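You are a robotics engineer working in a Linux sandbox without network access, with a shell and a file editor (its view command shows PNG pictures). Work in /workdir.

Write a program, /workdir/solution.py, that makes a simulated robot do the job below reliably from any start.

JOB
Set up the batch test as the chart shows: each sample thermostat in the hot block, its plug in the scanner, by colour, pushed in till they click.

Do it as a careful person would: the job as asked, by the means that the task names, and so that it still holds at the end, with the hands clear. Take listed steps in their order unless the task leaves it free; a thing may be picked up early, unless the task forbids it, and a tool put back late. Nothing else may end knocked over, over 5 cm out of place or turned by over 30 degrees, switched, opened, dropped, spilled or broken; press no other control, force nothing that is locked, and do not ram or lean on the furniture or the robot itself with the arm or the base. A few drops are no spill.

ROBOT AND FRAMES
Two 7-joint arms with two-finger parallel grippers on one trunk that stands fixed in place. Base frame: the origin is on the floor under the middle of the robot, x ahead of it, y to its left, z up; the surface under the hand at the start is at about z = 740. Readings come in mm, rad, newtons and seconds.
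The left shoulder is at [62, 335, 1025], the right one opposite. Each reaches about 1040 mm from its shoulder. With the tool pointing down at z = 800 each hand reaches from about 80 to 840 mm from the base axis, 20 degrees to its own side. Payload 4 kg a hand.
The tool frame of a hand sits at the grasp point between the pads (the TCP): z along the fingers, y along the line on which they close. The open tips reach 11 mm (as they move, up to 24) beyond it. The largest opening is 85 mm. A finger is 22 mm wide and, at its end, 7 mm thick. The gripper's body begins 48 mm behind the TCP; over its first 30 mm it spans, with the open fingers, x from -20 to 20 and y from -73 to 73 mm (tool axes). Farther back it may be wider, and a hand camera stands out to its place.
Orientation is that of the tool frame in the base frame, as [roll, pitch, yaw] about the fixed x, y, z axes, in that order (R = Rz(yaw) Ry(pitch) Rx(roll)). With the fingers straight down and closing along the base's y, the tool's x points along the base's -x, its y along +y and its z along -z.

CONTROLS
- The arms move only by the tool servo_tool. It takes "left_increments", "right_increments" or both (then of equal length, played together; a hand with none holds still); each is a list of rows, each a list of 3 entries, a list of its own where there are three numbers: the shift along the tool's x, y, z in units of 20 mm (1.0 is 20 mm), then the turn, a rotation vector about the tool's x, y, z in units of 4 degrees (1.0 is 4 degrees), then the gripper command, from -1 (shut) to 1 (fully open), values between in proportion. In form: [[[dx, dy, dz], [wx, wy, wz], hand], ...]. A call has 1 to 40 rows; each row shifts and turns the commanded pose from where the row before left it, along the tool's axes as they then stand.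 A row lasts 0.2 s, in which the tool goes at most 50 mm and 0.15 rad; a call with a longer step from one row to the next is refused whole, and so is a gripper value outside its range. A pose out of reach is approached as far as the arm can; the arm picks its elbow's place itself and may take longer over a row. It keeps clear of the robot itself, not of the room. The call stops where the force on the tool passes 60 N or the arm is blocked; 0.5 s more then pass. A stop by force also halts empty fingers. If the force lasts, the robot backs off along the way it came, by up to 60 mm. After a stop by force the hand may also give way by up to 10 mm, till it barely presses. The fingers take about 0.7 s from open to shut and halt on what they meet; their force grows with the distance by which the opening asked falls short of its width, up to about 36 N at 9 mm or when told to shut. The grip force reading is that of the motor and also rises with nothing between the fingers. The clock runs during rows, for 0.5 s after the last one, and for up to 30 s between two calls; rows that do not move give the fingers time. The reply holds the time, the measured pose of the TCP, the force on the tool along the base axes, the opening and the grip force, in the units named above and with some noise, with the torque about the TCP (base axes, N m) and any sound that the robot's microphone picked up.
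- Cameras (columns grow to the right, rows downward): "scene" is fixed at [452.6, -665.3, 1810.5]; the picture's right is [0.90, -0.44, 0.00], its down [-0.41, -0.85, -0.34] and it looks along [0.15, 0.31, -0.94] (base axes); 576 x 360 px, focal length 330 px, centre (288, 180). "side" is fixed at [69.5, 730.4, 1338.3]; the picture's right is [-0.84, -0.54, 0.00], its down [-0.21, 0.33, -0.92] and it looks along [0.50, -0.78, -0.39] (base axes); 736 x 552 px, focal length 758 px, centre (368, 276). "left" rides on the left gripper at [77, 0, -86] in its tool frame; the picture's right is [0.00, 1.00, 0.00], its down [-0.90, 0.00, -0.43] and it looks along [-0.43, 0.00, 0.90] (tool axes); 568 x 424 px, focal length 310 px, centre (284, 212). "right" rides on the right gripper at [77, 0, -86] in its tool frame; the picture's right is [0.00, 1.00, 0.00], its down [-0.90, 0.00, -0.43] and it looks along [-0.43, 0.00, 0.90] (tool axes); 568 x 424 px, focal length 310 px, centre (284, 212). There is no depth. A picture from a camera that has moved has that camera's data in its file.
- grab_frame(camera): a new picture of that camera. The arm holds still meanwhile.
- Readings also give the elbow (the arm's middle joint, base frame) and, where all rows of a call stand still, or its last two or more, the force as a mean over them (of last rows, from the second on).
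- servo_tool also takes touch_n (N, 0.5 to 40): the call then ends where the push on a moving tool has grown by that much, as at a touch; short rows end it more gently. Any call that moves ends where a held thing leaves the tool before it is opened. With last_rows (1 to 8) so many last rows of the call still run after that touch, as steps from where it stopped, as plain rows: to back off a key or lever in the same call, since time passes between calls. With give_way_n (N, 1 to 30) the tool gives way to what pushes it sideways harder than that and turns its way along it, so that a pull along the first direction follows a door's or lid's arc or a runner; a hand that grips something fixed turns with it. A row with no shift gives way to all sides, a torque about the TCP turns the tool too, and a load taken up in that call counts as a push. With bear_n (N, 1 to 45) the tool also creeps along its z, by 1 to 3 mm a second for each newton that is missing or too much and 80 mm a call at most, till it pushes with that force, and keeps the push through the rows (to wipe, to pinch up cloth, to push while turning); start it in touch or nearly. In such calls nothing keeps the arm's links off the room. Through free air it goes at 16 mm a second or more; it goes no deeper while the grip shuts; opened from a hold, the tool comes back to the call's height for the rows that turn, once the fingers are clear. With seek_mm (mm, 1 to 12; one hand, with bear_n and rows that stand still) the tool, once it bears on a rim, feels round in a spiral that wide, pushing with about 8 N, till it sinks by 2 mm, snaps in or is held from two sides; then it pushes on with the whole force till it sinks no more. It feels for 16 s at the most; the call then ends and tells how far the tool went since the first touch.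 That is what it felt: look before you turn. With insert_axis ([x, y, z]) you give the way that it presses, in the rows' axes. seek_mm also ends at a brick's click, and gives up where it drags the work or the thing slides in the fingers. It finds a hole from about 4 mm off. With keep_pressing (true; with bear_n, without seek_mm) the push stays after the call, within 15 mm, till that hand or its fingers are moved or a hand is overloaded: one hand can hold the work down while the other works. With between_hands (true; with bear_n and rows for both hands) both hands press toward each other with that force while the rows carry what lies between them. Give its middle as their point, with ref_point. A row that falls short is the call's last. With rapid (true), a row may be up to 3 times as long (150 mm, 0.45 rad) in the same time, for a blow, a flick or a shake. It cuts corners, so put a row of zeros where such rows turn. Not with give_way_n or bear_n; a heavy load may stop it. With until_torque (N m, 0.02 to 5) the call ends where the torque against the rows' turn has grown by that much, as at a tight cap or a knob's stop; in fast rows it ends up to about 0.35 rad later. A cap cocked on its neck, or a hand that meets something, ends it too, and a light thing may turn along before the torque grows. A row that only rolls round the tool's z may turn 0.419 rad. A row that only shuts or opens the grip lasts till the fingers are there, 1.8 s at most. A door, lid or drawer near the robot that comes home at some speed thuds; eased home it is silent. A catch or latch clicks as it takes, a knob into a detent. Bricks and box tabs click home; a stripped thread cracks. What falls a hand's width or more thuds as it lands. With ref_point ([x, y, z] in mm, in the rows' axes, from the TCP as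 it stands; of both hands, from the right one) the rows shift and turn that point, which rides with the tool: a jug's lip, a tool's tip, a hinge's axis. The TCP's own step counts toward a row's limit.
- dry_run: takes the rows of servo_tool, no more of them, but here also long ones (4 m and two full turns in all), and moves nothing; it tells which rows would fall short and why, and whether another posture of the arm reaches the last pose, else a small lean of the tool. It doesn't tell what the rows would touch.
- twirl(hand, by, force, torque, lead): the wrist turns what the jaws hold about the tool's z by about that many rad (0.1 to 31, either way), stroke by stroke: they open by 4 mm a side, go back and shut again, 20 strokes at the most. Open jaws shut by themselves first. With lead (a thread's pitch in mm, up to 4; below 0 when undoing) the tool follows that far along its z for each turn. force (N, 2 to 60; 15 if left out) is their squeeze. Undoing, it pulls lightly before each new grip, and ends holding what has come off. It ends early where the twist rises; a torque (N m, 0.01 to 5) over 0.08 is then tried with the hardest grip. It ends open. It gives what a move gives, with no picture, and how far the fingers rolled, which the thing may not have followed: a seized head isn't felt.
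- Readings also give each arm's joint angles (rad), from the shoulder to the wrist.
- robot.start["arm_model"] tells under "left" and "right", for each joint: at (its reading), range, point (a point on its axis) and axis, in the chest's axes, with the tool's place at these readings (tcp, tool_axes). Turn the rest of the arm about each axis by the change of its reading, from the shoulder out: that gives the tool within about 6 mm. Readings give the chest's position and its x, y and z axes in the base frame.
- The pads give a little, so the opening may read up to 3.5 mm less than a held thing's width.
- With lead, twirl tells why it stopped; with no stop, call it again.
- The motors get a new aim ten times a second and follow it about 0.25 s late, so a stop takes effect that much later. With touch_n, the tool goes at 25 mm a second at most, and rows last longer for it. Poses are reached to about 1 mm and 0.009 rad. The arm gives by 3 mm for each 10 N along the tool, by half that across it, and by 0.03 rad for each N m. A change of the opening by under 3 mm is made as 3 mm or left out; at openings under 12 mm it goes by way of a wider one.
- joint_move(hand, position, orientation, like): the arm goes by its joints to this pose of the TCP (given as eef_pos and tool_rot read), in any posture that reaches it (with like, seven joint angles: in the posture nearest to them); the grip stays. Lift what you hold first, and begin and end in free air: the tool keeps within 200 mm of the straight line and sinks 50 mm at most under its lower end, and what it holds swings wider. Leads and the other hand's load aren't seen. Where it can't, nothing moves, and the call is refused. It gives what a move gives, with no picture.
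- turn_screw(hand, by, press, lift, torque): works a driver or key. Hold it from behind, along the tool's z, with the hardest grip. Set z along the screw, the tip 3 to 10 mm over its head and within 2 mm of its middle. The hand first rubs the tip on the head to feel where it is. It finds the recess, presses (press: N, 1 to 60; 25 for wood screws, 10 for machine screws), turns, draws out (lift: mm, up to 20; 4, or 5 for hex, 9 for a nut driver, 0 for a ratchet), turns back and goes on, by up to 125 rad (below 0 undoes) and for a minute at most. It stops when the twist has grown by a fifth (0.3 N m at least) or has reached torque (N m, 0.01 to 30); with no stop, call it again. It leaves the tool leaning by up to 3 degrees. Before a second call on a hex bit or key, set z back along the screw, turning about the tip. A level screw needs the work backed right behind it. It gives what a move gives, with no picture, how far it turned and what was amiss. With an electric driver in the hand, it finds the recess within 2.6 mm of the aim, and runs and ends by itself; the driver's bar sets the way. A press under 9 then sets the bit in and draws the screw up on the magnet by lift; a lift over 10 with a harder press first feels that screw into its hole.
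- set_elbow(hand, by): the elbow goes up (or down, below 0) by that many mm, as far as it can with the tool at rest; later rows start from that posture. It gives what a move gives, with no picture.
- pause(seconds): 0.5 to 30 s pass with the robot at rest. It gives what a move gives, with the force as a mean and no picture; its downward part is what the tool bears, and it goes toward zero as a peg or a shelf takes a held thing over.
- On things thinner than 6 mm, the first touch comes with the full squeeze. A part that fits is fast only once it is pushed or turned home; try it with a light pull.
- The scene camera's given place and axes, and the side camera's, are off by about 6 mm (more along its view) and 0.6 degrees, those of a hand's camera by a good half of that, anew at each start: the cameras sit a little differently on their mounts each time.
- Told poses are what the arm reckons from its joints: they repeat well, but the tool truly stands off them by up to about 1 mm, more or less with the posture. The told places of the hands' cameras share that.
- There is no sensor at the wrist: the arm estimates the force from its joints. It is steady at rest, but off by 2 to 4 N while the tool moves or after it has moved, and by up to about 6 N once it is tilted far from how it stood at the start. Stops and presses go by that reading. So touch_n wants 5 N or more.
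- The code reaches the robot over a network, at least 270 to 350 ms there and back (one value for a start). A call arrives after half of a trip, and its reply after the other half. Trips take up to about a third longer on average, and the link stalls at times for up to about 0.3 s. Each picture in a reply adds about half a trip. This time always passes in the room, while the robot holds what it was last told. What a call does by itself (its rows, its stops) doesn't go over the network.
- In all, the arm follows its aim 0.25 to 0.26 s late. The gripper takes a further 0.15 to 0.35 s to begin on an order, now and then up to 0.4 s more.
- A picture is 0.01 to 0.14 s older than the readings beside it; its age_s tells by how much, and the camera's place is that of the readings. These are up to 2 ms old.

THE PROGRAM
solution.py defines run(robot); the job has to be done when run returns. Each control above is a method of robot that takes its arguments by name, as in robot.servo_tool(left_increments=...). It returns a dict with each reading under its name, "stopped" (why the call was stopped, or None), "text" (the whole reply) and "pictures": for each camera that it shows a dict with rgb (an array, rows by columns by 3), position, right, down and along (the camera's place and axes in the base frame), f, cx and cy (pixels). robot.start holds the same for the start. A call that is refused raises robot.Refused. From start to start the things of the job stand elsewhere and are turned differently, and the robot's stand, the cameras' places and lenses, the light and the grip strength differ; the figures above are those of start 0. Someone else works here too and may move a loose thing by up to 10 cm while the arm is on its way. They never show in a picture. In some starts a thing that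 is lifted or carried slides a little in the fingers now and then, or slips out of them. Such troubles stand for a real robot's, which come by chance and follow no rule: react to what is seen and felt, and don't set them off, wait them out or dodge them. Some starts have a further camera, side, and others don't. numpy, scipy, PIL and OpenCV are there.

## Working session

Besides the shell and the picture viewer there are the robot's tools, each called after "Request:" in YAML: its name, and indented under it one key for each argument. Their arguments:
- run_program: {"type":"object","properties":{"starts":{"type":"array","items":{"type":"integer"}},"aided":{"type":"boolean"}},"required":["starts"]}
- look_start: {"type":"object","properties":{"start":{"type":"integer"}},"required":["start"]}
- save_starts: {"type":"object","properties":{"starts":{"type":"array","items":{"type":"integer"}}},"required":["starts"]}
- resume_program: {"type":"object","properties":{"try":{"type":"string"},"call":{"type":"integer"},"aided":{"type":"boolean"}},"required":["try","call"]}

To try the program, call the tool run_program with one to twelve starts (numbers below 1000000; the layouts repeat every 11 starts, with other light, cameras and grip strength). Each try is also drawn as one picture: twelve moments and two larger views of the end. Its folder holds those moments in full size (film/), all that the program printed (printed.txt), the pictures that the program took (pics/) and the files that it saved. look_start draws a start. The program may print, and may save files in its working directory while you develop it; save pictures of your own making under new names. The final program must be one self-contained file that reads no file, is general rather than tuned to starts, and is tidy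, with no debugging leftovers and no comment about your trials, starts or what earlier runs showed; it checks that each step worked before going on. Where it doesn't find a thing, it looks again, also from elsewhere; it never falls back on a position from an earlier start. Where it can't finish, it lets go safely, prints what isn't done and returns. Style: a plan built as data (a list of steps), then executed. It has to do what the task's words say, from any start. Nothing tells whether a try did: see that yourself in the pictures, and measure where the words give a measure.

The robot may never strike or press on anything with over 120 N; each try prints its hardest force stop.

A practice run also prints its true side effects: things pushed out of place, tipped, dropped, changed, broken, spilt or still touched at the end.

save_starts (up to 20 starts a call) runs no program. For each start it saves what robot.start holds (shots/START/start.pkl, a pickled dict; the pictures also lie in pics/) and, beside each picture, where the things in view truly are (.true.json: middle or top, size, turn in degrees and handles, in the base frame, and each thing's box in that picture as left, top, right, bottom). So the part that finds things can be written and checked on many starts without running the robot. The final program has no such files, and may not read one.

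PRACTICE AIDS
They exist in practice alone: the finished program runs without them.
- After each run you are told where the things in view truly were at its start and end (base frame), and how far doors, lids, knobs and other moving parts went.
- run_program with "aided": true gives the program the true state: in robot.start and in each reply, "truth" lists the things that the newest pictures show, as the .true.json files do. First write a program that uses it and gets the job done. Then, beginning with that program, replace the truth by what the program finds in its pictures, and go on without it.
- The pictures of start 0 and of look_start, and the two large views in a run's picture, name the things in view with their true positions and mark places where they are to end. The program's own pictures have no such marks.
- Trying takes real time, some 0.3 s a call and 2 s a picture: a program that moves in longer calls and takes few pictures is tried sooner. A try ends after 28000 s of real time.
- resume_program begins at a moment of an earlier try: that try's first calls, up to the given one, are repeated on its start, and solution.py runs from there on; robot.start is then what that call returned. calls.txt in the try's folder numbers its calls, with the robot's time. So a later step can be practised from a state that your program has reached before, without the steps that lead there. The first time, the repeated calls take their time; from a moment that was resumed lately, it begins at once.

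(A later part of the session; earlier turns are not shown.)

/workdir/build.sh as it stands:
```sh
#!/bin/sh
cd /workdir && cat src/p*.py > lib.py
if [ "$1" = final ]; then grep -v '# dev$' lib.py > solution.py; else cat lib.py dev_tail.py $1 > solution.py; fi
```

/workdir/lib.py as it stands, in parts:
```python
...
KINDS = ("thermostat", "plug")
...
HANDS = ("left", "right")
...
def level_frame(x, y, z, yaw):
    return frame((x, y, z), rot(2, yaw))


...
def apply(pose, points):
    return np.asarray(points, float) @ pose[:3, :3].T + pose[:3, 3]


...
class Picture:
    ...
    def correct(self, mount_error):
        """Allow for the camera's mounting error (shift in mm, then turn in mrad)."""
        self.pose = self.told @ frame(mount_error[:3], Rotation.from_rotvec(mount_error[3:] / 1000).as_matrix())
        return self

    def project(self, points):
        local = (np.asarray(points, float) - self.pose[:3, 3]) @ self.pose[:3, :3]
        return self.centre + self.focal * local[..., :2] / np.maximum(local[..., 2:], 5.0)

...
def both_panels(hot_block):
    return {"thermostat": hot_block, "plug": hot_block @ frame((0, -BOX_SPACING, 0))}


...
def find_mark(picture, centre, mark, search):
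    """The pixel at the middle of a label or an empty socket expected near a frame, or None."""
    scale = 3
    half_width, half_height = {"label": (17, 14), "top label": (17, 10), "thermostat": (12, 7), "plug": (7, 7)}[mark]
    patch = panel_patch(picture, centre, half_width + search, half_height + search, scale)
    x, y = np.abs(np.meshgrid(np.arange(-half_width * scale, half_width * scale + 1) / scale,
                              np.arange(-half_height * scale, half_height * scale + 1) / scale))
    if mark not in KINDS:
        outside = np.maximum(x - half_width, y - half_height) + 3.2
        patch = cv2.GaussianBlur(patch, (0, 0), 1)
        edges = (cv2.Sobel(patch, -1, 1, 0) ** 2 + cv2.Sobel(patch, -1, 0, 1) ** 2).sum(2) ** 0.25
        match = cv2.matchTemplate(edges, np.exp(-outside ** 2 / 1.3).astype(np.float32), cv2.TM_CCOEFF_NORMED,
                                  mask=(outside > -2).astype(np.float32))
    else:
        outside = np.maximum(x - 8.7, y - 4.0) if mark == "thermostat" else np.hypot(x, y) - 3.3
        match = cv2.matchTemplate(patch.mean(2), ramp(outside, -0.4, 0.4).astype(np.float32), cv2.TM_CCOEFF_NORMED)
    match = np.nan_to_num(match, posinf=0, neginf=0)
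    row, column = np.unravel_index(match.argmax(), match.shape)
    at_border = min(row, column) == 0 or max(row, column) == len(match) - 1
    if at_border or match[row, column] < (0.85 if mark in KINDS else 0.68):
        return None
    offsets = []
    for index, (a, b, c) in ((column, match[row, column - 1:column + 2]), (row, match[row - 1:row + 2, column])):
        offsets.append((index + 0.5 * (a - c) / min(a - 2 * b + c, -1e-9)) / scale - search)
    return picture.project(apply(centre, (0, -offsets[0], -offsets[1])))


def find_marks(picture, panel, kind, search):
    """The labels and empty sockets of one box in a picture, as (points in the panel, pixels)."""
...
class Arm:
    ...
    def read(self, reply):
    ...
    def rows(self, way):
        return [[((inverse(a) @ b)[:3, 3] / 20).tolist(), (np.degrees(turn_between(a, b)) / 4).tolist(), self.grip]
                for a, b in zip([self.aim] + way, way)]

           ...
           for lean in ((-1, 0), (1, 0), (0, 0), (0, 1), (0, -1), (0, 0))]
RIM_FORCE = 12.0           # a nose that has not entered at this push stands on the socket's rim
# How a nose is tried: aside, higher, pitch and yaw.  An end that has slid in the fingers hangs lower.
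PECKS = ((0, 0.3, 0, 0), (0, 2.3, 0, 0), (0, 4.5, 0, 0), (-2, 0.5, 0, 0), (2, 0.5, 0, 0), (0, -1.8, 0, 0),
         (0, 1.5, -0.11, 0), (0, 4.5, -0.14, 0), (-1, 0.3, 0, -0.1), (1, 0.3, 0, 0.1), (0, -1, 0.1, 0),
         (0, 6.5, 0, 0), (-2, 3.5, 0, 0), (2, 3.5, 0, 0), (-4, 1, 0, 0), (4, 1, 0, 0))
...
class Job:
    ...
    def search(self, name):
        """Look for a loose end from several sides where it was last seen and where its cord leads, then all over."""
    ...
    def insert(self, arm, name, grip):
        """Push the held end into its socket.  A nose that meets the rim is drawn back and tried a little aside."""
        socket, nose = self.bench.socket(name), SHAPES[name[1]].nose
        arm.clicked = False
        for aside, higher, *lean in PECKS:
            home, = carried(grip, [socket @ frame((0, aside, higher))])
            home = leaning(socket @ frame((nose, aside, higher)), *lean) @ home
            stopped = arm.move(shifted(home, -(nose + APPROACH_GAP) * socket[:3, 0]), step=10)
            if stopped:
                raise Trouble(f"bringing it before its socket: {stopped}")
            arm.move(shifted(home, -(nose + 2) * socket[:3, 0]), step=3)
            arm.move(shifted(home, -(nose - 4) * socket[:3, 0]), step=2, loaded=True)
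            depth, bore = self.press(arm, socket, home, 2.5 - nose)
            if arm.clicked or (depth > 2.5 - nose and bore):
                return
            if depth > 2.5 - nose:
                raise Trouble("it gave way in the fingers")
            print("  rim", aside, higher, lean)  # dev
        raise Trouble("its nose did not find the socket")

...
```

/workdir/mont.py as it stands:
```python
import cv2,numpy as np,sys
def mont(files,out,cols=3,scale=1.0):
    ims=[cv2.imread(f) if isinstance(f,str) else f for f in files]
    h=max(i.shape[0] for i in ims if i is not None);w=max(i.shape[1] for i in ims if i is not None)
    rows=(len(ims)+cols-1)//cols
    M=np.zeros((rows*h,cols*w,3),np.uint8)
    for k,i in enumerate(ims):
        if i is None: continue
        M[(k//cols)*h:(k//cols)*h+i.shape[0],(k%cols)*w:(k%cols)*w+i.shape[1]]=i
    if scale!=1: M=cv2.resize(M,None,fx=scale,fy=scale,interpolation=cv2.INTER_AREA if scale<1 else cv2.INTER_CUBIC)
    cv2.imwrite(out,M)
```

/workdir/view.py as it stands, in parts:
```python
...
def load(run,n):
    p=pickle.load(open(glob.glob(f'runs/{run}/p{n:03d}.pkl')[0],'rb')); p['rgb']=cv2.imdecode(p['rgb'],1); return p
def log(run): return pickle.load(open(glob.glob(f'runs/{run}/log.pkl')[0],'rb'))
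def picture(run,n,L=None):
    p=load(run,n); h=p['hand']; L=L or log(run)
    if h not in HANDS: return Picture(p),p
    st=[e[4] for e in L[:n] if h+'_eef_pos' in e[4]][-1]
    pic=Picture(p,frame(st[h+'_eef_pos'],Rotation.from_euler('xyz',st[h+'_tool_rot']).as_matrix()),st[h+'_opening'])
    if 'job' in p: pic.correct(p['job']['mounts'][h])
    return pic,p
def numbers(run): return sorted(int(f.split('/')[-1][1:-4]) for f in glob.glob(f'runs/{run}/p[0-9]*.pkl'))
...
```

```bash
cd /workdir && grep -v "^   \.[0-9]* picture" runs/043_start109/dev.txt | cut -c1-200 | grep -v -E "pick_up|dry_run|order Step|pins" | awk '/red.*plan left|yellow.*plan left/{f=1} f' | grep -v "^   \." | head -95; python pushstat2.py 043 -q 2>&1 | tail -30
```

```text
  ('red', 'thermostat') plan left take_home (153+220j) heading -3 tilt 20 opening 32 cost 0.0 route 0.00 [ 97.+225.j -70.+240.j -70.+105.j] z 129
  in hand 0.5 2.0 18.1 [-2.3 -0.9 -1.7]
   push [-10.5   0.2   0.1] [-7.1 -0.3  0.9] 18.1 False [ 0.1  0.4 -0.2]
   push [-7.7 -0.2 -0.4] [-7.4  1.6  1.4] 18.1 False [ 0.3 -0.   0.4]
   push [-7.3  0.1 -0.2] [-13.6   3.3   1.9] 18.1 False [-0.3  0.3 -0. ]
   push [-6.4  0.   0.1] [-17.8   3.8   3.2] 18.1 False [-0.1  0.4  0. ]
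   push [-5.1 -0.  -0.2] [-19.    1.    3.4] 18.1 False [0.2 0.2 0. ]
   push [-1.6  0.2 -0.5] [-18.6   0.2   2.1] 18.1 True [-0.1 -0.1 -0. ]
   push [-1.6  0.1 -0.5] [-24.1   0.8   3.9] 18.1 True [0.1 0.2 0.1]
 marks 1 [283.5 211.5]
 depths thermostat {'red': np.float64(-2.5)}
 marks 0 [283.5 211.5]
 depths thermostat {'red': np.float64(-2.25)}
  brace [0.541, 0.826, 0.339, 2.053, -0.12, -0.534, -0.281] 0.61879436216592
  brace [0.541, 0.826, 0.339, 2.053, -0.12, -0.534, -0.281] 0.61879436216592
   push [-5.   0.2  0.8] [-2.2  0.2 -1.1] 4.8 False [-0.2  0.3 -0.1]
   push [-1.5 -0.1 -0.2] [-1.5  1.3  0.7] 4.8 False [ 0.2 -0.  -0. ]
   push [-1.1  0.3 -1. ] [-4.8 -0.  -2.1] 3.6 False [-0.2  0.1  0.2]
   push [-0.5 -0.2 -1.4] [-10.4  -1.5   0.1] 0.4 False [ 0.1 -0.   0. ]
   push [-0.3 -0.4 -1.5] [-15.2  -1.6   0.8] 0.4 False [ 0.2  0.2 -0.1]
   push [-0.3 -0.4 -1.3] [-19.4  -1.6   0. ] 0.4 False [ 0.2  0.6 -0.1]
   push [-0.1 -0.3 -1.1] [-24.2  -1.2  -1.4] 0.4 False [-0.5  0.2 -0. ]
   push [-0.1 -0.6 -3. ] [-29.3   0.8   1.4] 0.4 False [-0.1 -4.8 -0.4]
   push [-0.3 -0.3  1.4] [-27.8  -1.6  -2.5] 0.4 False [ 0.4  5.2 -0.2]
   push [ 0.  -0.5 -0.7] [-31.5  -1.3   1.2] 0.4 False [-0.2 -0.1  0.1]
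   push [-0.3 -2.6 -0.8] [-33.9   1.4   1.8] 0.4 False [ 0.5 -0.   4.8]
   push [-0.1  1.7 -0.8] [-36.   -2.7   1.2] 0.4 False [-0.7  0.1 -4.7]
   push [-0.1 -0.4 -0.7] [-35.8  -1.4  -0.5] 0.4 False [ 0.7  0.5 -0.2]
   push [-0.3 -0.4 -4.3] [-43.   -2.4   3.8] 0.4 False [-0.2 -7.3  0.1]
   push [-0.2 -0.1  1.9] [-34.9  -4.6   0.8] 0.4 False [0.2 8.2 0.1]
   push [-0.3 -0.  -2.3] [-39.1  -3.3   4.1] 0.4 False [-0.1 -0.1  0.1]
   push [-0.5 -3.1 -2.4] [-38.9  -0.7   6. ] 0.4 False [0.3 0.2 7.2]
   push [-0.5  3.5 -2.7] [-39.9  -3.2   3.2] 0.4 False [-0.4  0.5 -7.6]
   push [-0.3  0.2 -2.7] [-39.9  -5.1   3.6] 0.4 False [-0.1  0.5  0.2]
   push [-0.3  0.1 -5.2] [-44.8  -4.6   5.5] 0.4 False [ 0.1 -4.7  0. ]
   push [-0.9 -0.5 -0.2] [-5.1  0.7 -0.6] 0.8 False [ 0.3  5.8 -0.3]
   push [-0.3  0.2 -1.8] [-2.5 -1.8  0.1] 2.1 False [ 0.2  4.7 -0. ]
   push [-0.1 -1.4 -2.4] [-3.4 -0.1 -1.3] 4.4 False [0.1 2.  2.5]
   push [-0.5  2.6 -2.8] [-4.5 -0.7 -4.1] 4.8 False [-0.2  0.2 -4.7]
 marks 1 [283.5 211.5]
 depths thermostat {'red': np.float64(-1.5)}
 marks 0 [283.5 211.5]
 depths thermostat {'red': np.float64(-2.0)}
  brace [0.618, 0.846, 0.443, 2.053, -0.031, -0.522, -0.419] 0.5883473768279596
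  brace [0.618, 0.846, 0.443, 2.053, -0.031, -0.522, -0.419] 0.5883473768279596
   push [-4.7  0.1 -0.4] [-2.1  1.1 -0.6] 3.6 False [ 0.1  0.1 -0.4]
   push [-1.8 -0.   0.2] [-3.3  0.6  0. ] 3.6 False [-0.2 -0.3  0.2]
   push [-0.9  0.1 -0.5] [-5.1  1.4 -1.3] 3.2 False [0.1 0.3 0.1]
   push [-0.5 -0.1 -1.3] [-9.3  0.9  0.7] 0.4 False [ 0.1  0.4 -0.2]
   push [-0.3 -0.2 -1.5] [-14.2   1.7  -0.4] 0.4 False [0.  0.1 0.1]
   push [-0.2 -0.2 -1.3] [-19.1   1.1  -0.4] 0.4 False [-0.   0.4  0.1]
   push [-0.2 -0.1 -1.2] [-23.7  -0.    0. ] 0.4 False [ 0.1  0.4 -0.2]
   push [-0.2  0.1 -3.5] [-27.9  -1.2   2. ] 0.4 False [-0.1 -4.7 -0.2]
   push [-0.3 -0.3  1. ] [-28.7  -1.6  -2.1] 0.4 False [0.3 5.2 0. ]
   push [-0.1 -0.3 -1.4] [-30.1  -2.7   0.3] 0.4 False [-0.1 -0.1 -0.1]
   push [-0.2 -2.4 -1.1] [-31.7   1.5   0.6] 0.4 False [0.  0.3 5. ]
   push [-0.3  1.9 -1.3] [-33.8  -2.2  -2.6] 0.4 False [-0.1  0.2 -5.1]
   push [-0.  -0.3 -1.2] [-35.8  -1.8   0.4] 0.4 False [ 0.2 -0.   0.1]
   push [-0.1 -0.  -4.5] [-38.3  -1.6   2.1] 0.4 False [ 0.2 -7.1  0.1]
   push [-0.5 -0.2  2.1] [-33.2  -2.   -2.2] 0.4 False [ 0.2  7.9 -0.1]
   push [-0.1 -0.3 -1.7] [-38.2  -3.5   0.7] 0.4 False [ 0.1 -0.1  0.3]
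   push [-0.3 -2.8 -1.3] [-38.4  -0.1   3.4] 0.4 False [-0.2  0.4  7.3]
   push [-0.4  3.5 -1.2] [-44.8  -4.1   1. ] 0.4 False [-0.5  0.1 -7.9]
   push [-0.2 -0.2 -1.4] [-41.6  -4.3   2.9] 0.4 False [0.5 0.6 0.4]
   push [-0.   0.2 -4. ] [-48.1  -5.3   3.3] 0.4 False [-0.2 -5.   0.1]
 marks 1 [283.5 211.5]
 depths thermostat {'red': np.float64(-1.75)}
 marks 0 [283.5 211.5]
 depths thermostat {'red': np.float64(-2.0)}
  ('red', 'plug') plan left take_home (148+170j) heading -24 tilt 35 opening 36 cost 8.5 route 0.05 [ 93.+180.j -75.+195.j -74.-185.j] z 129
  in hand 2.0 0.0 12.7 [-2.2  1.3  0. ]
   push [-8.9  0.1 -0.2] [-8.3  2.1 -0.7] 12.7 False [0.2 0.3 0.2]
   push [-7.5  0.3 -0.3] [-11.3   3.7   3.4] 12.7 False [-0.1 -0.   0.1]
   push [-6.5  0.3 -0.1] [-15.5   4.5   3.3] 12.7 False [-0.2  0.2 -0.1]
   push [-3.  -0.2 -0.1] [-14.9   3.9   2.1] 12.7 True [0.1 0.2 0.2]
   push [-1.9 -0.3 -0.5] [-18.6   4.4   4. ] 12.7 True [ 0.1 -0.2 -0.2]
 marks 4 [282.51172999 214.93920507]
 depths plug {'red': np.float64(-0.25)}
  ('green', 'plug') plan right take_home (-63-570j) heading -35 tilt 20 opening 27 cost 0.0 route 0.00 [ -77.-546.j -120.-475.j -118.-299.j] z 61
  in hand 0.0 0.0 12.7 [-3.4 -0.4 -1.4]
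   push [-7.9  0.  -0.1] [-6.2  0.7 -2.4] 12.7 False [ 0.1  0.2 -0.1]
   push [-6.1  0.  -0.2] [-9.7 -1.4  1. ] 12.7 False [ 0.1  0.3 -0.2]
   push [-5.3  0.  -0.3] [-11.8  -2.1   1.9] 12.7 False [-0.2  0.5  0.3]
   push [-4.  -0.1 -0.3] [-16.1  -1.8   1.7] 12.7 False [-0.2  0.1  0. ]
   push [ 0.2  0.1 -0.3] [-14.5  -1.8   1.3] 12.7 True [-0.3 -0.   0.1]
   push [ 0.3 -0.  -0.3] [-20.6  -2.7   3.6] 12.7 True [0.1 0.1 0.1]
 marks 5 [280.61347378 208.67390269]
 depths plug {'green': np.float64(-0.5)}
  ('green', 'thermostat') plan right take_home (-38-532j) heading -31 tilt 20 opening 32 cost 0.0 route 0.00 [ -58.-537.j -120.-552.j -120. -21.j] z 61
  in hand 0.0 0.0 18.1 [-2.5 -0.1  0.5]
   push [-9.7  0.9 -0.1] [-5.3  1.4 -2.2] 18.1 False [-0.2  0.3 -0.2]
   push [-6.4  0.7 -0.6] [-4.5 -0.2 -0.7] 18.1 False [-0.  -0.1  0.2]
   push [-6.   1.  -0.2] [-8.5 -0.4 -0.3] 18.1 False [-0.1  0.6 -0.3]
   push [-4.7  0.7 -0.5] [-12.3  -1.9  -1. ] 18.1 False [0.3 0.2 0. ]
   push [-2.9  0.7 -0.4] [-15.6  -3.7  -0.4] 18.1 False [-0.1  0.  -0. ]
043_start101
   orat (22N r2 x3.8) d=-4.5 d=-4.5 b0.54 b0.54 (9N x-0.1 C) d=-1.5 d=-0.5
   orat d=-0.75
043_start109
   whip (24N r2 x0.0 C) d=-0.25
   whit
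   whit
   whit
   redt (19N x-1.6 C) d=-2.5 d=-2.25 b0.62 b0.62 (45N r18 x-0.5) d=-1.5 d=-2.0 b0.59 b0.59 (48N r14 x-0.0) d=-1.75 d=-2.0
   yelt (16N x-1.7 C) d=-1.5 d=-1.5 b0.36 b0.36 (49N r10 x0.5) d=-1.75 d=-0.25
   yelp (22N r1 x-2.0 C) d=-0.75
   redt d=-2.0 d=-2.0 b0.51 b0.51 (49N r10 x0.2) d=-1.75 d=-1.75
   orat d=-1.5 d=-1.75 b0.46 b0.46 (48N r13 x0.5) d=-0.5
   yelt d=0.0
   gret d=-0.25
   blut d=-1.5 d=-1.5 b0.49 b0.49 (48N r10 x0.8) d=0.0
```

```bash
cd /workdir && cat view.py | head -40; cat > /tmp/off.py <<'E'
import sys,glob,re,os,pickle
sys.path.insert(0,'/workdir'); os.chdir('/workdir')
from view import *
from multiprocessing import Pool
np.set_printoptions(suppress=True,precision=1,linewidth=200)
def clicks(run):
    out={'left':[],'right':[]}; hand=None; last=None; beh=False
    for l in open(f'runs/{run}/dev.txt'):
        m=re.search(r'plan (left|right) take_home',l)
        if m: hand=m.group(1); beh=False
        if l.startswith('  brace'): beh=True
        m=re.match(r'   push \[\s*(\S+)\s+(\S+)\s+(\S+)\s*\] \[.*?\] \S+ True',l)
        if m and not beh: last=float(m.group(1))
        if l.startswith(' depths') and last is not None: out[hand].append(last); last=None
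    return out
def one(run):
    try:
        ns=numbers(run); P=[pickle.load(open(f'runs/{run}/p{n:03d}.pkl','rb')) for n in ns[:40]]
    except Exception as e: return run,str(e)
    return run,clicks(run)
if __name__=='__main__':
    runs=sorted(os.path.basename(d) for p in ('036','041','043') for d in glob.glob(f'runs/{p}_*'))
    for r,c in map(one,runs):
        print(r,{h:(len(v),float(np.median(v)),min(v)) for h,v in c.items() if v} if isinstance(c,dict) else c)
E
python /tmp/off.py
```

```text
"""view.py RUN n n n ... [--raw] [--crop] : montage of logged pictures with detections"""
from lib import *
import pickle,sys,glob
from mont import mont
np.set_printoptions(precision=1,suppress=True,linewidth=170)
def load(run,n):
    p=pickle.load(open(glob.glob(f'runs/{run}/p{n:03d}.pkl')[0],'rb')); p['rgb']=cv2.imdecode(p['rgb'],1); return p
def log(run): return pickle.load(open(glob.glob(f'runs/{run}/log.pkl')[0],'rb'))
def picture(run,n,L=None):
    p=load(run,n); h=p['hand']; L=L or log(run)
    if h not in HANDS: return Picture(p),p
    st=[e[4] for e in L[:n] if h+'_eef_pos' in e[4]][-1]
    pic=Picture(p,frame(st[h+'_eef_pos'],Rotation.from_euler('xyz',st[h+'_tool_rot']).as_matrix()),st[h+'_opening'])
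    if 'job' in p: pic.correct(p['job']['mounts'][h])
    return pic,p
def numbers(run): return sorted(int(f.split('/')[-1][1:-4]) for f in glob.glob(f'runs/{run}/p[0-9]*.pkl'))
def draw(pic,ends,sc=None):
    im=pic.rgb[...,::-1].astype(np.uint8).copy()
    for e in ends:
        s=SHAPES[e.name[1]]
        q=pic.project(apply(e.pose,[(-s.length,-s.width/2,s.height/2),(0,-s.width/2,s.height/2),(s.nose,0,0),(0,s.width/2,s.height/2),(-s.length,s.width/2,s.height/2)]))
        cv2.polylines(im,[(q*16).astype(np.int32)],True,(255,0,255),1,cv2.LINE_AA,4)
        cv2.putText(im,'%s%s %.2f'%(e.name[0][0],e.name[1][0],e.score),tuple((q[2]+[6,6]).astype(int)),0,.4,(0,255,255))
    return im
def bench_of(p):
    b=Planner(p['job']['panels']['thermostat']); b.panels=p['job']['panels']; b.plugged=set(p['job']['plugged']); return b
PAINT=np.array([(40,40,230),(30,130,250),(40,220,240),(60,200,40),(230,110,40),(255,255,255),(40,40,40),(95,110,95)],np.uint8)
def plan(b,scale=0.75,chains=(),text='',ways=()):
    """plan view: x up, y left"""
    im=PAINT[b.cells].transpose(1,0,2)[::-1,::-1].copy()
    k=2; im=cv2.resize(im,None,fx=k,fy=k,interpolation=cv2.INTER_NEAREST)
    def px(z):
        z=np.asarray(z); o=(PLAN_VIEW[-1,-1]-z)/CELL; return (np.stack([o.imag+.5,o.real+.5],-1)*k*16).astype(np.int32)
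    def line(z,c,closed=False,t=1): cv2.polylines(im,[px(z)],closed,tuple(int(v) for v in c),t,cv2.LINE_AA,4)
    for kind in KINDS:
        bx=BOXES[kind]; o=b.point(b.panels[kind]); line(o+np.array([-1j*bx.half_width,1j*bx.half_width,bx.depth+1j*bx.half_width,bx.depth-1j*bx.half_width]),(0,0,0),True,2)
    for name in NAMES:
        pose=b.pose_of(name)
        if pose is None: continue
        s=SHAPES[name[1]]; z=b.point(pose)+np.exp(1j*b.heading(pose))*np.array([-s.length-.5j*s.width,-.5j*s.width,s.nose,.5j*s.width,-s.length+.5j*s.width])
036_start77 {'right': (12, 0.6499999999999999, -0.7)}
036_start78 {'left': (5, -0.2, -0.4), 'right': (7, 0.1, -0.6)}
036_start79 {'right': (12, 0.25, -0.5)}
036_start80 {'right': (12, 0.15000000000000002, -0.8)}
036_start81 {'left': (5, 0.1, -0.2), 'right': (7, 0.3, -0.4)}
036_start82 {'right': (12, 0.0, -1.0)}
036_start83 {'left': (4, -0.55, -2.1), 'right': (8, 0.5, 0.3)}
036_start84 {'left': (4, -0.4, -0.5), 'right': (8, 0.25, -0.2)}
036_start85 {'right': (12, 0.35, -0.8)}
036_start86 {'left': (7, 0.6, -0.1), 'right': (5, 0.7, 0.2)}
036_start87 {'left': (4, -0.15000000000000002, -0.4), 'right': (8, 0.55, -0.5)}
041_start88 {'right': (12, -0.2, -1.8)}
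041_start89 {'left': (5, -0.7, -0.9), 'right': (7, 0.2, -1.0)}
041_start90 {'right': (11, -0.2, -1.1)}
041_start91 {'right': (12, -0.3, -1.3)}
041_start92 {'left': (5, -0.3, -0.9), 'right': (6, -0.45, -0.6)}
041_start93 {'right': (12, -0.4, -0.9)}
041_start94 {'left': (4, -0.5, -0.5), 'right': (8, -0.09999999999999999, -0.7)}
041_start95 {'left': (4, -0.5, -0.7), 'right': (8, -0.25, -1.0)}
041_start96 {'right': (11, 0.1, -0.7)}
041_start97 {'left': (7, -0.4, -0.8), 'right': (5, 0.1, -0.7)}
041_start98 {'left': (4, 0.05, -0.3), 'right': (8, 0.6499999999999999, -0.7)}
043_start101 {'right': (11, -0.5, -1.9)}
043_start109 {'left': (4, -1.7999999999999998, -2.0), 'right': (8, 0.2, -0.5)}
```

```bash
cd /workdir && cat > /tmp/off2.py <<'E'
import sys,os
sys.path.insert(0,'/workdir'); sys.path.insert(0,'/tmp'); os.chdir('/workdir')
from view import *
from off import clicks
from multiprocessing import Pool
def fitit(views,panels,mounts,sig):
    seen=[(h,p,k)+find_marks(p.correct(mounts[h]),panels[k],k,5) for h,p in views for k in KINDS]
    seen=[e for e in seen if len(e[3])>=3]
    def unpack(x):
        hb=panels['thermostat']@level_frame(*x[:3],x[3]/200); sc=both_panels(hb)['plug']@level_frame(x[4],x[5],0,x[6]/200)
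        return {'thermostat':hb,'plug':sc},{'left':x[7:13],'right':x[13:19]},{'left':x[19:22],'right':x[22:25]}
    def mis(x):
        P,M,O=unpack(x)
        e=[(p.correct(M[h]).project(apply(P[k],pts)-O[h])-pix).ravel() for h,p,k,pts,pix in seen]
        return np.concatenate([x[7:19]/np.tile([4,4,4,8,8,8],2),x[4:7]/20,[(P['plug'][2,3]-740)/0.2],x[19:]/sig]+e)
    f=least_squares(mis,np.concatenate([np.zeros(7),mounts['left'],mounts['right'],np.zeros(6)]),loss='soft_l1')
    return (*unpack(f.x),np.median(np.abs(mis(f.x)[22:])))
def one(run):
    L=log(run); views=[]; last=None
    for n in numbers(run):
        nm=L[n-1][2]
        if nm[-2:]==['calibrate','picture']:
            pic,p=picture(run,n,L); views.append((p['hand'],pic))
    job=load(run,numbers(run)[-1])['job']
    c=clicks(run); s=run
    P,M,O,m=fitit(views,job['panels'],job['mounts'],1.0)
    ax=job['panels']['thermostat'][:3,:3]
    for h in HANDS:
        if c[h]:
            # socket in the hand's told frame: new minus old
            d=np.mean([ax.T@(P[k][:3,3]-O[h]-job['panels'][k][:3,3]) for k in KINDS],0)
            s+=f' | {h[0]} click {np.median(c[h]):+.1f} shift {d} off {O[h]}'
    return s+f' z {P["plug"][2,3]:.1f} (was {job["panels"]["plug"][2,3]:.1f}) mis {m:.2f}'
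if __name__=='__main__':
    runs=sorted(os.path.basename(d) for p in ('036','041','043') for d in glob.glob(f'runs/{p}_*'))
    with Pool(4) as pool:
        for s in pool.map(one,runs): print(s)
E
OMP_NUM_THREADS=1 python /tmp/off2.py
```

```text
036_start77 | r click +0.6 shift [-0.  -0.  -0.1] off [-0.   0.   0.1] z 740.0 (was 740.0) mis 0.15
036_start78 | l click -0.2 shift [ 0.4 -0.6  0.2] off [-0.2  0.4 -0.2] | r click +0.1 shift [-0.1  0.1 -0.2] off [ 0.2 -0.4  0.2] z 740.0 (was 739.9) mis 0.18
036_start79 | r click +0.2 shift [-0.   0.   0.1] off [-0.  -0.  -0.1] z 740.0 (was 740.0) mis 0.25
036_start80 | r click +0.2 shift [ 0.  -0.  -0.3] off [ 0.  -0.   0.3] z 740.0 (was 739.9) mis 0.24
036_start81 | l click +0.1 shift [-0.3  0.5 -0.1] off [ 0.2 -0.3  0.2] | r click +0.3 shift [ 0.1 -0.2 -0.1] off [-0.2  0.3  0.2] z 740.0 (was 739.9) mis 0.20
036_start82 | r click +0.0 shift [-0.   0.   0.2] off [ 0.   0.  -0.2] z 740.0 (was 740.0) mis 0.11
036_start83 | l click -0.6 shift [ 0.1 -0.2  0.4] off [-0.   0.1 -0.2] | r click +0.5 shift [-0.   0.1 -0.7] off [ 0.  -0.1  0.9] z 740.0 (was 739.8) mis 0.17
036_start84 | l click -0.4 shift [ 0.2 -0.6  0.2] off [-0.1  0.4 -0.2] | r click +0.2 shift [-0.1  0.1 -0. ] off [ 0.1 -0.4  0. ] z 740.0 (was 740.0) mis 0.18
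036_start85 | r click +0.3 shift [-0. -0.  0.] off [-0. -0. -0.] z 740.0 (was 740.0) mis 0.23
036_start86 | l click +0.6 shift [ 0.2 -0.4 -0. ] off [-0.1  0.3  0. ] | r click +0.7 shift [-0.1  0.1  0. ] off [ 0.1 -0.3 -0. ] z 740.0 (was 740.0) mis 0.16
036_start87 | l click -0.2 shift [0.2 0.4 0.3] off [-0.1 -0.3  0.1] | r click +0.6 shift [-0.  -0.1 -0.8] off [0.1 0.3 1.2] z 740.0 (was 739.5) mis 0.23
041_start88 | r click -0.2 shift [-0.   0.   0.1] off [ 0.  -0.  -0.1] z 740.0 (was 740.0) mis 0.15
041_start89 | l click -0.7 shift [-0.9 -0.2  0.3] off [ 0.6  0.1 -0.1] | r click +0.2 shift [ 0.3  0.  -0.7] off [-0.6 -0.1  0.9] z 740.0 (was 739.8) mis 0.20
041_start90 | r click -0.2 shift [ 0.  -0.  -0.2] off [ 0.  -0.   0.2] z 740.0 (was 740.0) mis 0.19
041_start91 | r click -0.3 shift [ 0.  -0.  -0.3] off [-0.   0.   0.3] z 740.0 (was 740.0) mis 0.26
041_start92 | l click -0.3 shift [-0.9  0.1 -0.3] off [ 0.6 -0.1  0.3] | r click -0.5 shift [ 0.2 -0.   0. ] off [-0.6  0.1 -0. ] z 740.0 (was 740.0) mis 0.16
041_start93 | r click -0.4 shift [ 0. -0. -0.] off [-0.  0.  0.] z 740.0 (was 740.0) mis 0.16
041_start94 | l click -0.5 shift [ 0.4 -0.7 -0. ] off [-0.2  0.4  0.1] | r click -0.1 shift [-0.1  0.2 -0.1] off [ 0.2 -0.4  0.1] z 740.0 (was 740.0) mis 0.26
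041_start95 | l click -0.5 shift [0.5 0.5 0.7] off [-0.3 -0.3 -0.5] | r click -0.2 shift [-0.1 -0.1 -0.8] off [0.3 0.3 0.9] z 740.0 (was 739.8) mis 0.20
041_start96 | r click +0.1 shift [ 0.  -0.  -0.1] off [-0.  -0.   0.1] z 740.0 (was 740.0) mis 0.19
041_start97 | l click -0.4 shift [-0.3 -0.4  0.1] off [0.2 0.3 0. ] | r click +0.1 shift [ 0.1  0.1 -0.5] off [-0.2 -0.3  0.6] z 740.0 (was 739.9) mis 0.22
041_start98 | l click +0.1 shift [-0.5  0.5  0.3] off [ 0.3 -0.3 -0.2] | r click +0.6 shift [ 0.2 -0.1 -0.2] off [-0.3  0.3  0.2] z 740.0 (was 740.0) mis 0.29
043_start101 | r click -0.5 shift [-0.1  0.   0.9] off [-0. -0. -1.] z 740.0 (was 740.1) mis 0.25
043_start109 | l click -1.8 shift [-2.8 -0.3  0.7] off [ 1.7  0.2 -0. ] | r click +0.2 shift [ 0.6  0.  -1.2] off [-1.7 -0.2  1.9] z 740.0 (was 739.3) mis 0.25
```

```bash
cd /workdir && cat > /tmp/rim.py <<'E'
import glob,re,numpy as np,collections
ent=collections.defaultdict(list); rim=collections.defaultdict(list)
for f in sorted(g for p in ('031','032','036','041','043') for g in glob.glob(f'runs/{p}_*/dev.txt')):
    kind=None; seq=[]; beh=False
    def flush():
        global seq
        if not seq: return
        nose=10 if kind=='plug' else 12
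        # split into pecks where the force falls back and the depth restarts
        pecks=[[]]
        for d,fx,c in seq:
            if pecks[-1] and pecks[-1][-1][1]>12 and pecks[-1][-1][0]<2.5-nose: pecks.append([])
            pecks[-1].append((d,fx,c))
        for p in pecks:
            over=[d for d,fx,c in p if fx>12]
            if not over: continue
            (rim if over[0]<2.5-nose else ent)[kind].append((round(over[0]+nose,1),f.split('/')[1]))
        seq=[]
    for l in open(f):
        m=re.search(r"'(\w+)'\) plan (left|right) take_home",l)
        if m: flush(); kind=m.group(1); beh=False
        if l.startswith(' depths') or l.startswith('  brace'): flush(); beh=True
        m=re.match(r'   push \[\s*(\S+)\s+\S+\s+\S+\s*\] \[\s*(\S+).*?\] \S+ (True|False)',l)
        if m and not beh: seq.append((float(m.group(1)),-float(m.group(2)),m.group(3)=='True'))
    flush()
for k in ent:
    e=sorted(ent[k]); print(k,'entering n',len(e),'pcts',np.percentile([x for x,_ in e],[0,1,5,25,50,95]).round(1),e[:6])
    print(k,'rim',sorted(rim[k]))
E
python /tmp/rim.py; grep -n "mounts" src/*.py dev_tail.py | cut -c1-170
```

```text
plug entering n 268 pcts [ 2.6  3.2  3.8  4.6  5.3 10.2] [(2.6, '043_start109'), (3.1, '031_start63'), (3.1, '043_start101'), (3.2, '031_start64'), (3.2, '043_start101'), (3.3, '041_start88')]
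plug rim []
thermostat entering n 268 pcts [ 4.7  5.2  5.9  7.   8.  12.3] [(4.7, '043_start109'), (5.0, '041_start96'), (5.1, '036_start79'), (5.2, '036_start85'), (5.2, '043_start109'), (5.3, '043_start101')]
thermostat rim [(-0.8, '031_start55'), (-0.2, '032_start70'), (0.1, '032_start71'), (0.4, '036_start85'), (0.5, '036_start82'), (0.6, '031_start59'), (0.8, '032_start68'), (1.0, '031_start57'), (1.0, '036_start85'), (1.1, '036_start82'), (1.1, '041_start92'), (1.3, '032_start75'), (1.9, '041_start92')]
src/p1_vision.py:206:def adjust_station(views, panels, mounts, search):
src/p1_vision.py:210:    seen = [(hand, picture, kind) + find_marks(picture.correct(mounts[hand]), panels[kind], kind, search)
src/p1_vision.py:215:        return panels, mounts, counts, np.inf
src/p1_vision.py:223:        new_panels, new_mounts = unpack(x)
src/p1_vision.py:224:        errors = [(picture.correct(new_mounts[hand]).project(apply(new_panels[kind], points)) - pixels).ravel()
src/p1_vision.py:229:    fit = least_squares(misfit, np.concatenate([np.zeros(7), mounts["left"], mounts["right"]]), loss="soft_l1")
src/p5_job.py:44:        self.mounts = {hand: np.zeros(6) for hand in HANDS}
src/p5_job.py:151:        panels, mounts = bench.panels, self.mounts
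src/p5_job.py:153:            panels, mounts, marks, misfit = adjust_station(self.views, panels, mounts, search)
src/p5_job.py:154:        print(" calibration", hand, marks, round(misfit, 2), np.round(mounts[hand], 1), [np.round([*panel[:3, 3], np.degrees(yaw_of(panel))], 2) for pan
src/p5_job.py:157:        bench.panels, self.mounts = panels, mounts
src/p5_job.py:162:        return self.travel(hand, pose).picture().correct(self.mounts[hand])
src/p5_job.py:374:        scene = Scene(arm.picture().correct(self.mounts[arm.hand]), self.bench.panels["thermostat"])
dev_tail.py:29:                    pic["job"] = dict(panels=job.bench.panels, mounts=job.mounts, plugged=set(job.bench.plugged), ends={a: tuple(b) for a, b in job.bench.e
```

```bash
cd /workdir && cat > /tmp/off3.py <<'E'
import sys,os,re
sys.path.insert(0,'/workdir'); sys.path.insert(0,'/tmp'); os.chdir('/workdir')
from view import *
from off2 import fitit
from multiprocessing import Pool
def clicks(run):
    out={'left':[],'right':[]}; hand=None; last=None; beh=False; n=0
    for l in open(f'runs/{run}/dev.txt'):
        m=re.search(r'plan (left|right) take_home',l)
        if m: hand=m.group(1); beh=False; n=0
        if l.startswith('  brace'): beh=True
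        m=re.match(r'   push \[\s*(\S+)\s+(\S+)\s+(\S+)\s*\] \[\s*(\S+)\s+(\S+)\s+(\S+)\s*\] \S+ True',l)
        if m and not beh: last=[float(v) for v in m.groups()]
        if l.startswith(' depths') and last is not None: out[hand].append(last); last=None
    return out
def one(run):
    L=log(run); views=[]
    for n in numbers(run):
        if L[n-1][2][-2:]==['calibrate','picture']:
            pic,p=picture(run,n,L); views.append((p['hand'],pic))
    job=load(run,numbers(run)[-1])['job']; c=clicks(run); rows=[]
    if not (c['left'] and c['right']): return rows
    ax=job['panels']['thermostat'][:3,:3]
    for sig in (0.3,0.5,1.0):
        P,M,O,m=fitit(views,job['panels'],job['mounts'],sig)
        d={h:np.mean([ax.T@(P[k][:3,3]-O[h]-job['panels'][k][:3,3]) for k in KINDS],0) for h in HANDS}
        k={h:np.median(c[h],0) for h in HANDS}
        rows.append([*(d['left']-d['right'])[:2],(k['left']-k['right'])[0],(k['left']-k['right'])[1],k['left'][4]-k['right'][4]])
    return rows
if __name__=='__main__':
    runs=sorted(os.path.basename(d) for p in ('029','031','032','036','041','043') for d in glob.glob(f'runs/{p}_*'))
    with Pool(4) as pool: R=np.array([r for r in pool.map(one,runs) if r])
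    np.set_printoptions(precision=2)
    print(R.shape)
    for i,sig in enumerate((0.3,0.5,1.0)):
        r=R[:,i]
        for a,n in ((0,'x'),(1,'y')):
            print(sig,n,'corr %.2f'%np.corrcoef(r[:,a],r[:,2+a])[0,1],'sd before %.2f after %.2f'%(r[:,2+a].std(),(r[:,2+a]-r[:,a]).std()),'max before %.1f after %.1f'%(np.abs(r[:,2+a]-np.median(r[:,2+a])).max(),np.abs(r[:,2+a]-r[:,a]-np.median(r[:,2+a]-r[:,a])).max()))
E
OMP_NUM_THREADS=1 python /tmp/off3.py
```

```text
(31, 3, 5)
0.3 x corr 0.51 sd before 0.70 after 0.67 max before 2.1 after 1.4
0.3 y corr 0.66 sd before 0.46 after 0.52 max before 1.1 after 2.0
0.5 x corr 0.48 sd before 0.70 after 0.75 max before 2.1 after 1.5
0.5 y corr 0.69 sd before 0.46 after 0.60 max before 1.1 after 2.3
1.0 x corr 0.46 sd before 0.70 after 0.82 max before 2.1 after 1.5
1.0 y corr 0.71 sd before 0.46 after 0.69 max before 1.1 after 2.6
```

```bash
cd /workdir && grep -n "RIM_FORCE =" src/p5_job.py && grep -n "2.5 - nose" src/p5_job.py && python - <<'E'
p='src/p5_job.py'
s=open(p).read()
def sub(a,b,n=1):
    global s
    assert s.count(a)==n,(a,s.count(a)); s=s.replace(a,b)
sub('''RIM_FORCE = 12.0           # a nose that has not entered at this push stands on the socket's rim
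''','''RIM_FORCE = 12.0           # a nose that has not entered at this push stands on the socket's rim
ENTRY = {"thermostat": 3.0, "plug": 1.5}       # it has entered once it is this far in; a plug's pin binds early
''')
sub('''        arm.clicked = False
        for aside, higher, *lean in PECKS:''','''        arm.clicked, rim = False, ENTRY[name[1]] - nose
        for aside, higher, *lean in PECKS:''')
s=s.replace('2.5 - nose','rim')
open(p,'w').write(s)
E
./build.sh && python -c "import solution" && grep -n "def insert" -A21 lib.py && awk 'length>120 && !/# dev/' lib.py | wc -l
```

```text
12:RIM_FORCE = 12.0           # a nose that has not entered at this push stands on the socket's rim
420:            depth, bore = self.press(arm, socket, home, 2.5 - nose)
421:            if arm.clicked or (depth > 2.5 - nose and bore):
423:            if depth > 2.5 - nose:
1810:    def insert(self, arm, name, grip):
1811-        """Push the held end into its socket.  A nose that meets the rim is drawn back and tried a little aside."""
1812-        socket, nose = self.bench.socket(name), SHAPES[name[1]].nose
1813-        arm.clicked, rim = False, ENTRY[name[1]] - nose
1814-        for aside, higher, *lean in PECKS:
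1815-            home, = carried(grip, [socket @ frame((0, aside, higher))])
1816-            home = leaning(socket @ frame((nose, aside, higher)), *lean) @ home
1817-            stopped = arm.move(shifted(home, -(nose + APPROACH_GAP) * socket[:3, 0]), step=10)
1818-            if stopped:
1819-                raise Trouble(f"bringing it before its socket: {stopped}")
1820-            arm.move(shifted(home, -(nose + 2) * socket[:3, 0]), step=3)
1821-            arm.move(shifted(home, -(nose - 4) * socket[:3, 0]), step=2, loaded=True)
1822-            depth, bore = self.press(arm, socket, home, rim)
1823-            if arm.clicked or (depth > rim and bore):
1824-                return
1825-            if depth > rim:
1826-                raise Trouble("it gave way in the fingers")
1827-            print("  rim", aside, higher, lean)  # dev
1828-        raise Trouble("its nose did not find the socket")
1829-
1830-    def put_down(self, arm, grip):
1831-        """Lay whatever the fingers hold on the bench, away from the panels and back toward where it came from."""
0
```

Request:
run_program:
  starts: [109]

```text
start 109: the program ran to its end; ended at 1308 s after 752 calls; force stops 0; side effects: none; picture: runs/044_start109/film.png
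truly, at the start (base frame, mm): red test lead middle [757.0, 309.0, 742.0]; red sample thermostat middle [875.0, 324.0, 745.0], turned -93.0 degrees; red test plug middle [870.0, 280.0, 745.0], turned -94.0 degrees; orange test lead middle [618.0, -9.0, 742.0]; orange sample thermostat middle [611.0, 217.0, 745.0], turned 2.0 degrees; orange test plug middle [626.0, -235.0, 745.0], turned -178.0 degrees; yellow test lead middle [605.0, 427.0, 742.0]; yellow sample thermostat middle [720.0, 425.0, 745.0], turned -102.0 degrees; yellow test plug middle [709.0, 383.0, 745.0], turned -102.0 degrees; green test lead middle [570.0, -379.0, 742.0]; green sample thermostat middle [679.0, -425.0, 745.0], turned -124.0 degrees; green test plug middle [653.0, -461.0, 745.0], turned -124.0 degrees; blue test lead middle [593.0, -85.0, 742.0]; blue sample thermostat middle [577.0, 141.0, 745.0], turned 4.0 degrees; blue test plug middle [609.0, -310.0, 745.0], turned -176.0 degrees; white test lead middle [666.0, -309.0, 742.0]
truly, at the end (base frame, mm): red test lead middle [672.0, 73.0, 766.0]; red sample thermostat middle [720.0, 210.0, 785.0], turned -90.0 degrees; red test plug middle [718.0, -80.0, 785.0], turned -90.0 degrees; orange test lead middle [647.0, 4.0, 752.0]; orange sample thermostat middle [720.0, 168.0, 785.0], turned -90.0 degrees; orange test plug middle [717.0, -118.0, 785.0], turned -90.0 degrees; yellow test lead middle [665.0, -17.0, 762.0]; yellow sample thermostat middle [720.0, 125.0, 785.0], turned -90.0 degrees; yellow test plug middle [717.0, -156.0, 784.0], turned -90.0 degrees; green test lead middle [667.0, -50.0, 762.0]; green sample thermostat middle [720.0, 84.0, 785.0], turned -90.0 degrees; green test plug middle [718.0, -194.0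, 785.0], turned -90.0 degrees; blue test lead middle [630.0, -87.0, 753.0]; blue sample thermostat middle [720.0, 42.0, 785.0], turned -90.0 degrees; blue test plug middle [717.0, -233.0, 785.0], turned -88.0 degrees; white test lead middle [670.0, -138.0, 764.0]
plug_in red thermostat: it does not go home
INSPECT red thermostat -1.75
INSPECT orange thermostat -1.75
INSPECT yellow thermostat -1.5
INSPECT green thermostat -2.0
INSPECT blue thermostat -1.75
INSPECT white thermostat -1.5
All twelve ends are plugged in.
```

```bash
cd /workdir && python pushstat2.py 044 -q 2>&1 | tail -16; grep -A8 "('red', 'plug') plan" runs/044_start109/dev.txt | grep -E "push|rim|plan" | cut -c1-120; grep -c "  rim" runs/044_start109/dev.txt; grep -B3 "^INSPECT red" runs/044_start109/dev.txt | cut -c1-200; grep -h "^ marks" runs/04[134]_*/dev.txt | awk '{print $2}' | sort -n | uniq -c
```

```text
044_start109
   orap (21N r1 x-0.6 C) d=-1.5 d=-1.0
   whip (21N r2 x-0.9 C) d=-0.5
   whit (24N r2 x4.2 C) d=1.5
   redt (21N x-1.9 C) d=-2.5 d=-2.75 b0.62 b0.50 (49N r13 x-0.6) d=-2.0 d=-2.5 b0.41 b0.41 (50N r13 x-0.3) d=-2.5 d=-2.5
   redt d=-2.25 d=-2.25 b0.33 b0.33 (52N r11 x-0.8) d=-2.0 d=-2.5 b0.36 b0.36 (54N r13 x-0.4) d=-1.75 d=-2.0
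   yelt (16N x-2.1 C) d=-1.75 d=-1.5 b0.31 b0.31 (48N r8 x-0.1) d=-1.25
   yelp (12N x-9.4) (22N r1 x-2.7 C) d=-0.75
   redt d=-2.25 d=-2.25 b0.42 b0.42 (49N r11 x-0.8) d=-2.0 d=-2.25 b0.40 b0.40 (51N r13 x-0.4) d=-1.75 d=-1.75
   orat d=-0.5
   yelt d=-0.25
   gret d=-1.75 d=-1.5 b0.57 b0.57 (49N r17 x0.5) d=-1.0
   blut d=-1.0
   whit d=-0.75
  ('red', 'plug') plan left take_home (147+171j) heading -25 tilt 35 opening 36 cost 8.5 route 0.05 [ 93.+180.j -75.+195
   push [-8.2 -0.1  0.3] [-9.1  2.1  0.7] 12.7 False [-0.   0.4  0.1]
   push [-7.1 -0.2  0. ] [-9.7  0.2  2.1] 12.7 False [0.2 0.1 0.2]
   push [-6.2 -0.6  0.1] [-14.2   1.9   3.6] 12.7 False [0.3 0.2 0.1]
   push [-3.5 -0.5  0.2] [-16.    4.6   2.6] 12.7 False [ 0.1  0.1 -0.1]
1
   .619 picture left inspect/depths/picture_of/picture_from None
 marks 2 [283.5 211.5]
 depths thermostat {'red': np.float64(-1.75), 'orange': np.float64(-1.75), 'yellow': np.float64(-1.5), 'green': np.float64(-2.0), 'blue': np.float64(-1.75), 'white': np.float64(-1.5)}
INSPECT red thermostat -1.75
     17 0
     25 1
     37 2
     70 3
     47 4
     70 5
```

```bash
cd /workdir && cat > /tmp/lab.py <<'E'
import sys,os,re,inspect as I
sys.path.insert(0,'/workdir'); os.chdir('/workdir')
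import lib
from view import *
from multiprocessing import Pool
src=I.getsource(lib.find_mark).replace("    if at_border or match[row, column] <","    SC.append((mark,float(match[row,column]),at_border,(column/scale-search),(row/scale-search)))\n    if at_border or match[row, column] <")
lib.SC=[]; exec(src,lib.__dict__)
def one(run):
    L=log(run); out=[]
    for n in numbers(run):
        if 'depths' in L[n-1][2] and 'calibrate' not in L[n-1][2]:
            pic,p=picture(run,n,L)
            for kind in KINDS:
                lib.SC.clear(); lib.find_marks(pic,p['job']['panels'][kind],kind,5)
                if len(lib.SC)>=3: out.append((run,n,kind,list(lib.SC)))
    return out
if __name__=='__main__':
    runs=sorted(os.path.basename(d) for p in ('041','044') for d in glob.glob(f'runs/{p}_*'))
    with Pool(4) as pool: R=sum(pool.map(one,runs),[])
    pickle.dump(R,open('/tmp/lab.pkl','wb'))
    for r in [r for r in R if r[0].startswith('044') and r[2]=='thermostat'][2:9]:
        print(r[1],' '.join(f"{m[0][:3]}{m[1]:.2f}{'B' if m[2] else ''}({m[3]:.1f},{m[4]:.1f})" for m in r[3]))
    for kind in KINDS:
        rows=[]
        for r in R:
            if r[2]!=kind: continue
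            good=[m for m in r[3] if m[1]>0.68 and not m[2] and m[0]=='top label']
            if len(good)>=2:
                c=np.median([m[3:] for m in good],0)
                rows+=[(m[1],np.hypot(*(np.array(m[3:])-c))) for m in r[3] if m[0]=='top label' and not m[2]]
        rows=np.array(rows)
        for lo,hi in((0,.4),(.4,.5),(.5,.55),(.55,.6),(.6,.68),(.68,1)):
            s=rows[(rows[:,0]>=lo)&(rows[:,0]<hi),1]
            if len(s): print(kind,lo,hi,len(s),'dev med %.2f p95 %.2f max %.2f'%(np.median(s),np.percentile(s,95),s.max()))
E
OMP_NUM_THREADS=1 python /tmp/lab.py
```

```text
274 top0.85(-1.7,-1.7) top0.77(-1.7,-1.7) top0.46(-1.3,-2.0)
303 top0.66(0.7,2.0) top0.58(0.3,2.0) top0.60(0.0,2.0) top0.73(-0.7,2.3)
306 top0.65(0.0,2.0) top0.56(-0.3,2.0) top0.55(-0.3,2.0) top0.55(-1.0,2.0)
338 top0.65(0.3,1.3) top0.58(0.3,1.3) top0.61(0.3,1.3) top0.69(0.3,1.7)
341 top0.65(-0.3,1.7) top0.57(-0.3,1.7) top0.57(-0.7,1.7) top0.55(-1.0,1.7)
372 top0.63(0.3,1.7) top0.56(0.3,1.7) top0.61(0.0,2.0) top0.67(0.0,2.0)
375 top0.66(0.0,1.7) top0.56(0.0,1.3) top0.56(-0.3,1.7) top0.53(-1.0,1.7)
thermostat 0 0.4 10 dev med 0.33 p95 1.15 max 1.54
thermostat 0.4 0.5 29 dev med 0.47 p95 1.92 max 3.00
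thermostat 0.5 0.55 24 dev med 0.33 p95 1.27 max 3.68
thermostat 0.55 0.6 39 dev med 0.37 p95 2.20 max 4.01
thermostat 0.6 0.68 85 dev med 0.33 p95 1.01 max 3.02
thermostat 0.68 1 266 dev med 0.17 p95 0.47 max 1.00
plug 0 0.4 17 dev med 0.75 p95 3.28 max 4.33
plug 0.4 0.5 21 dev med 0.60 p95 1.05 max 1.05
plug 0.5 0.55 8 dev med 0.40 p95 0.65 max 0.75
plug 0.55 0.6 7 dev med 0.47 p95 0.47 max 0.47
plug 0.6 0.68 10 dev med 0.40 p95 0.62 max 0.75
plug 0.68 1 400 dev med 0.00 p95 0.51 max 1.33
```

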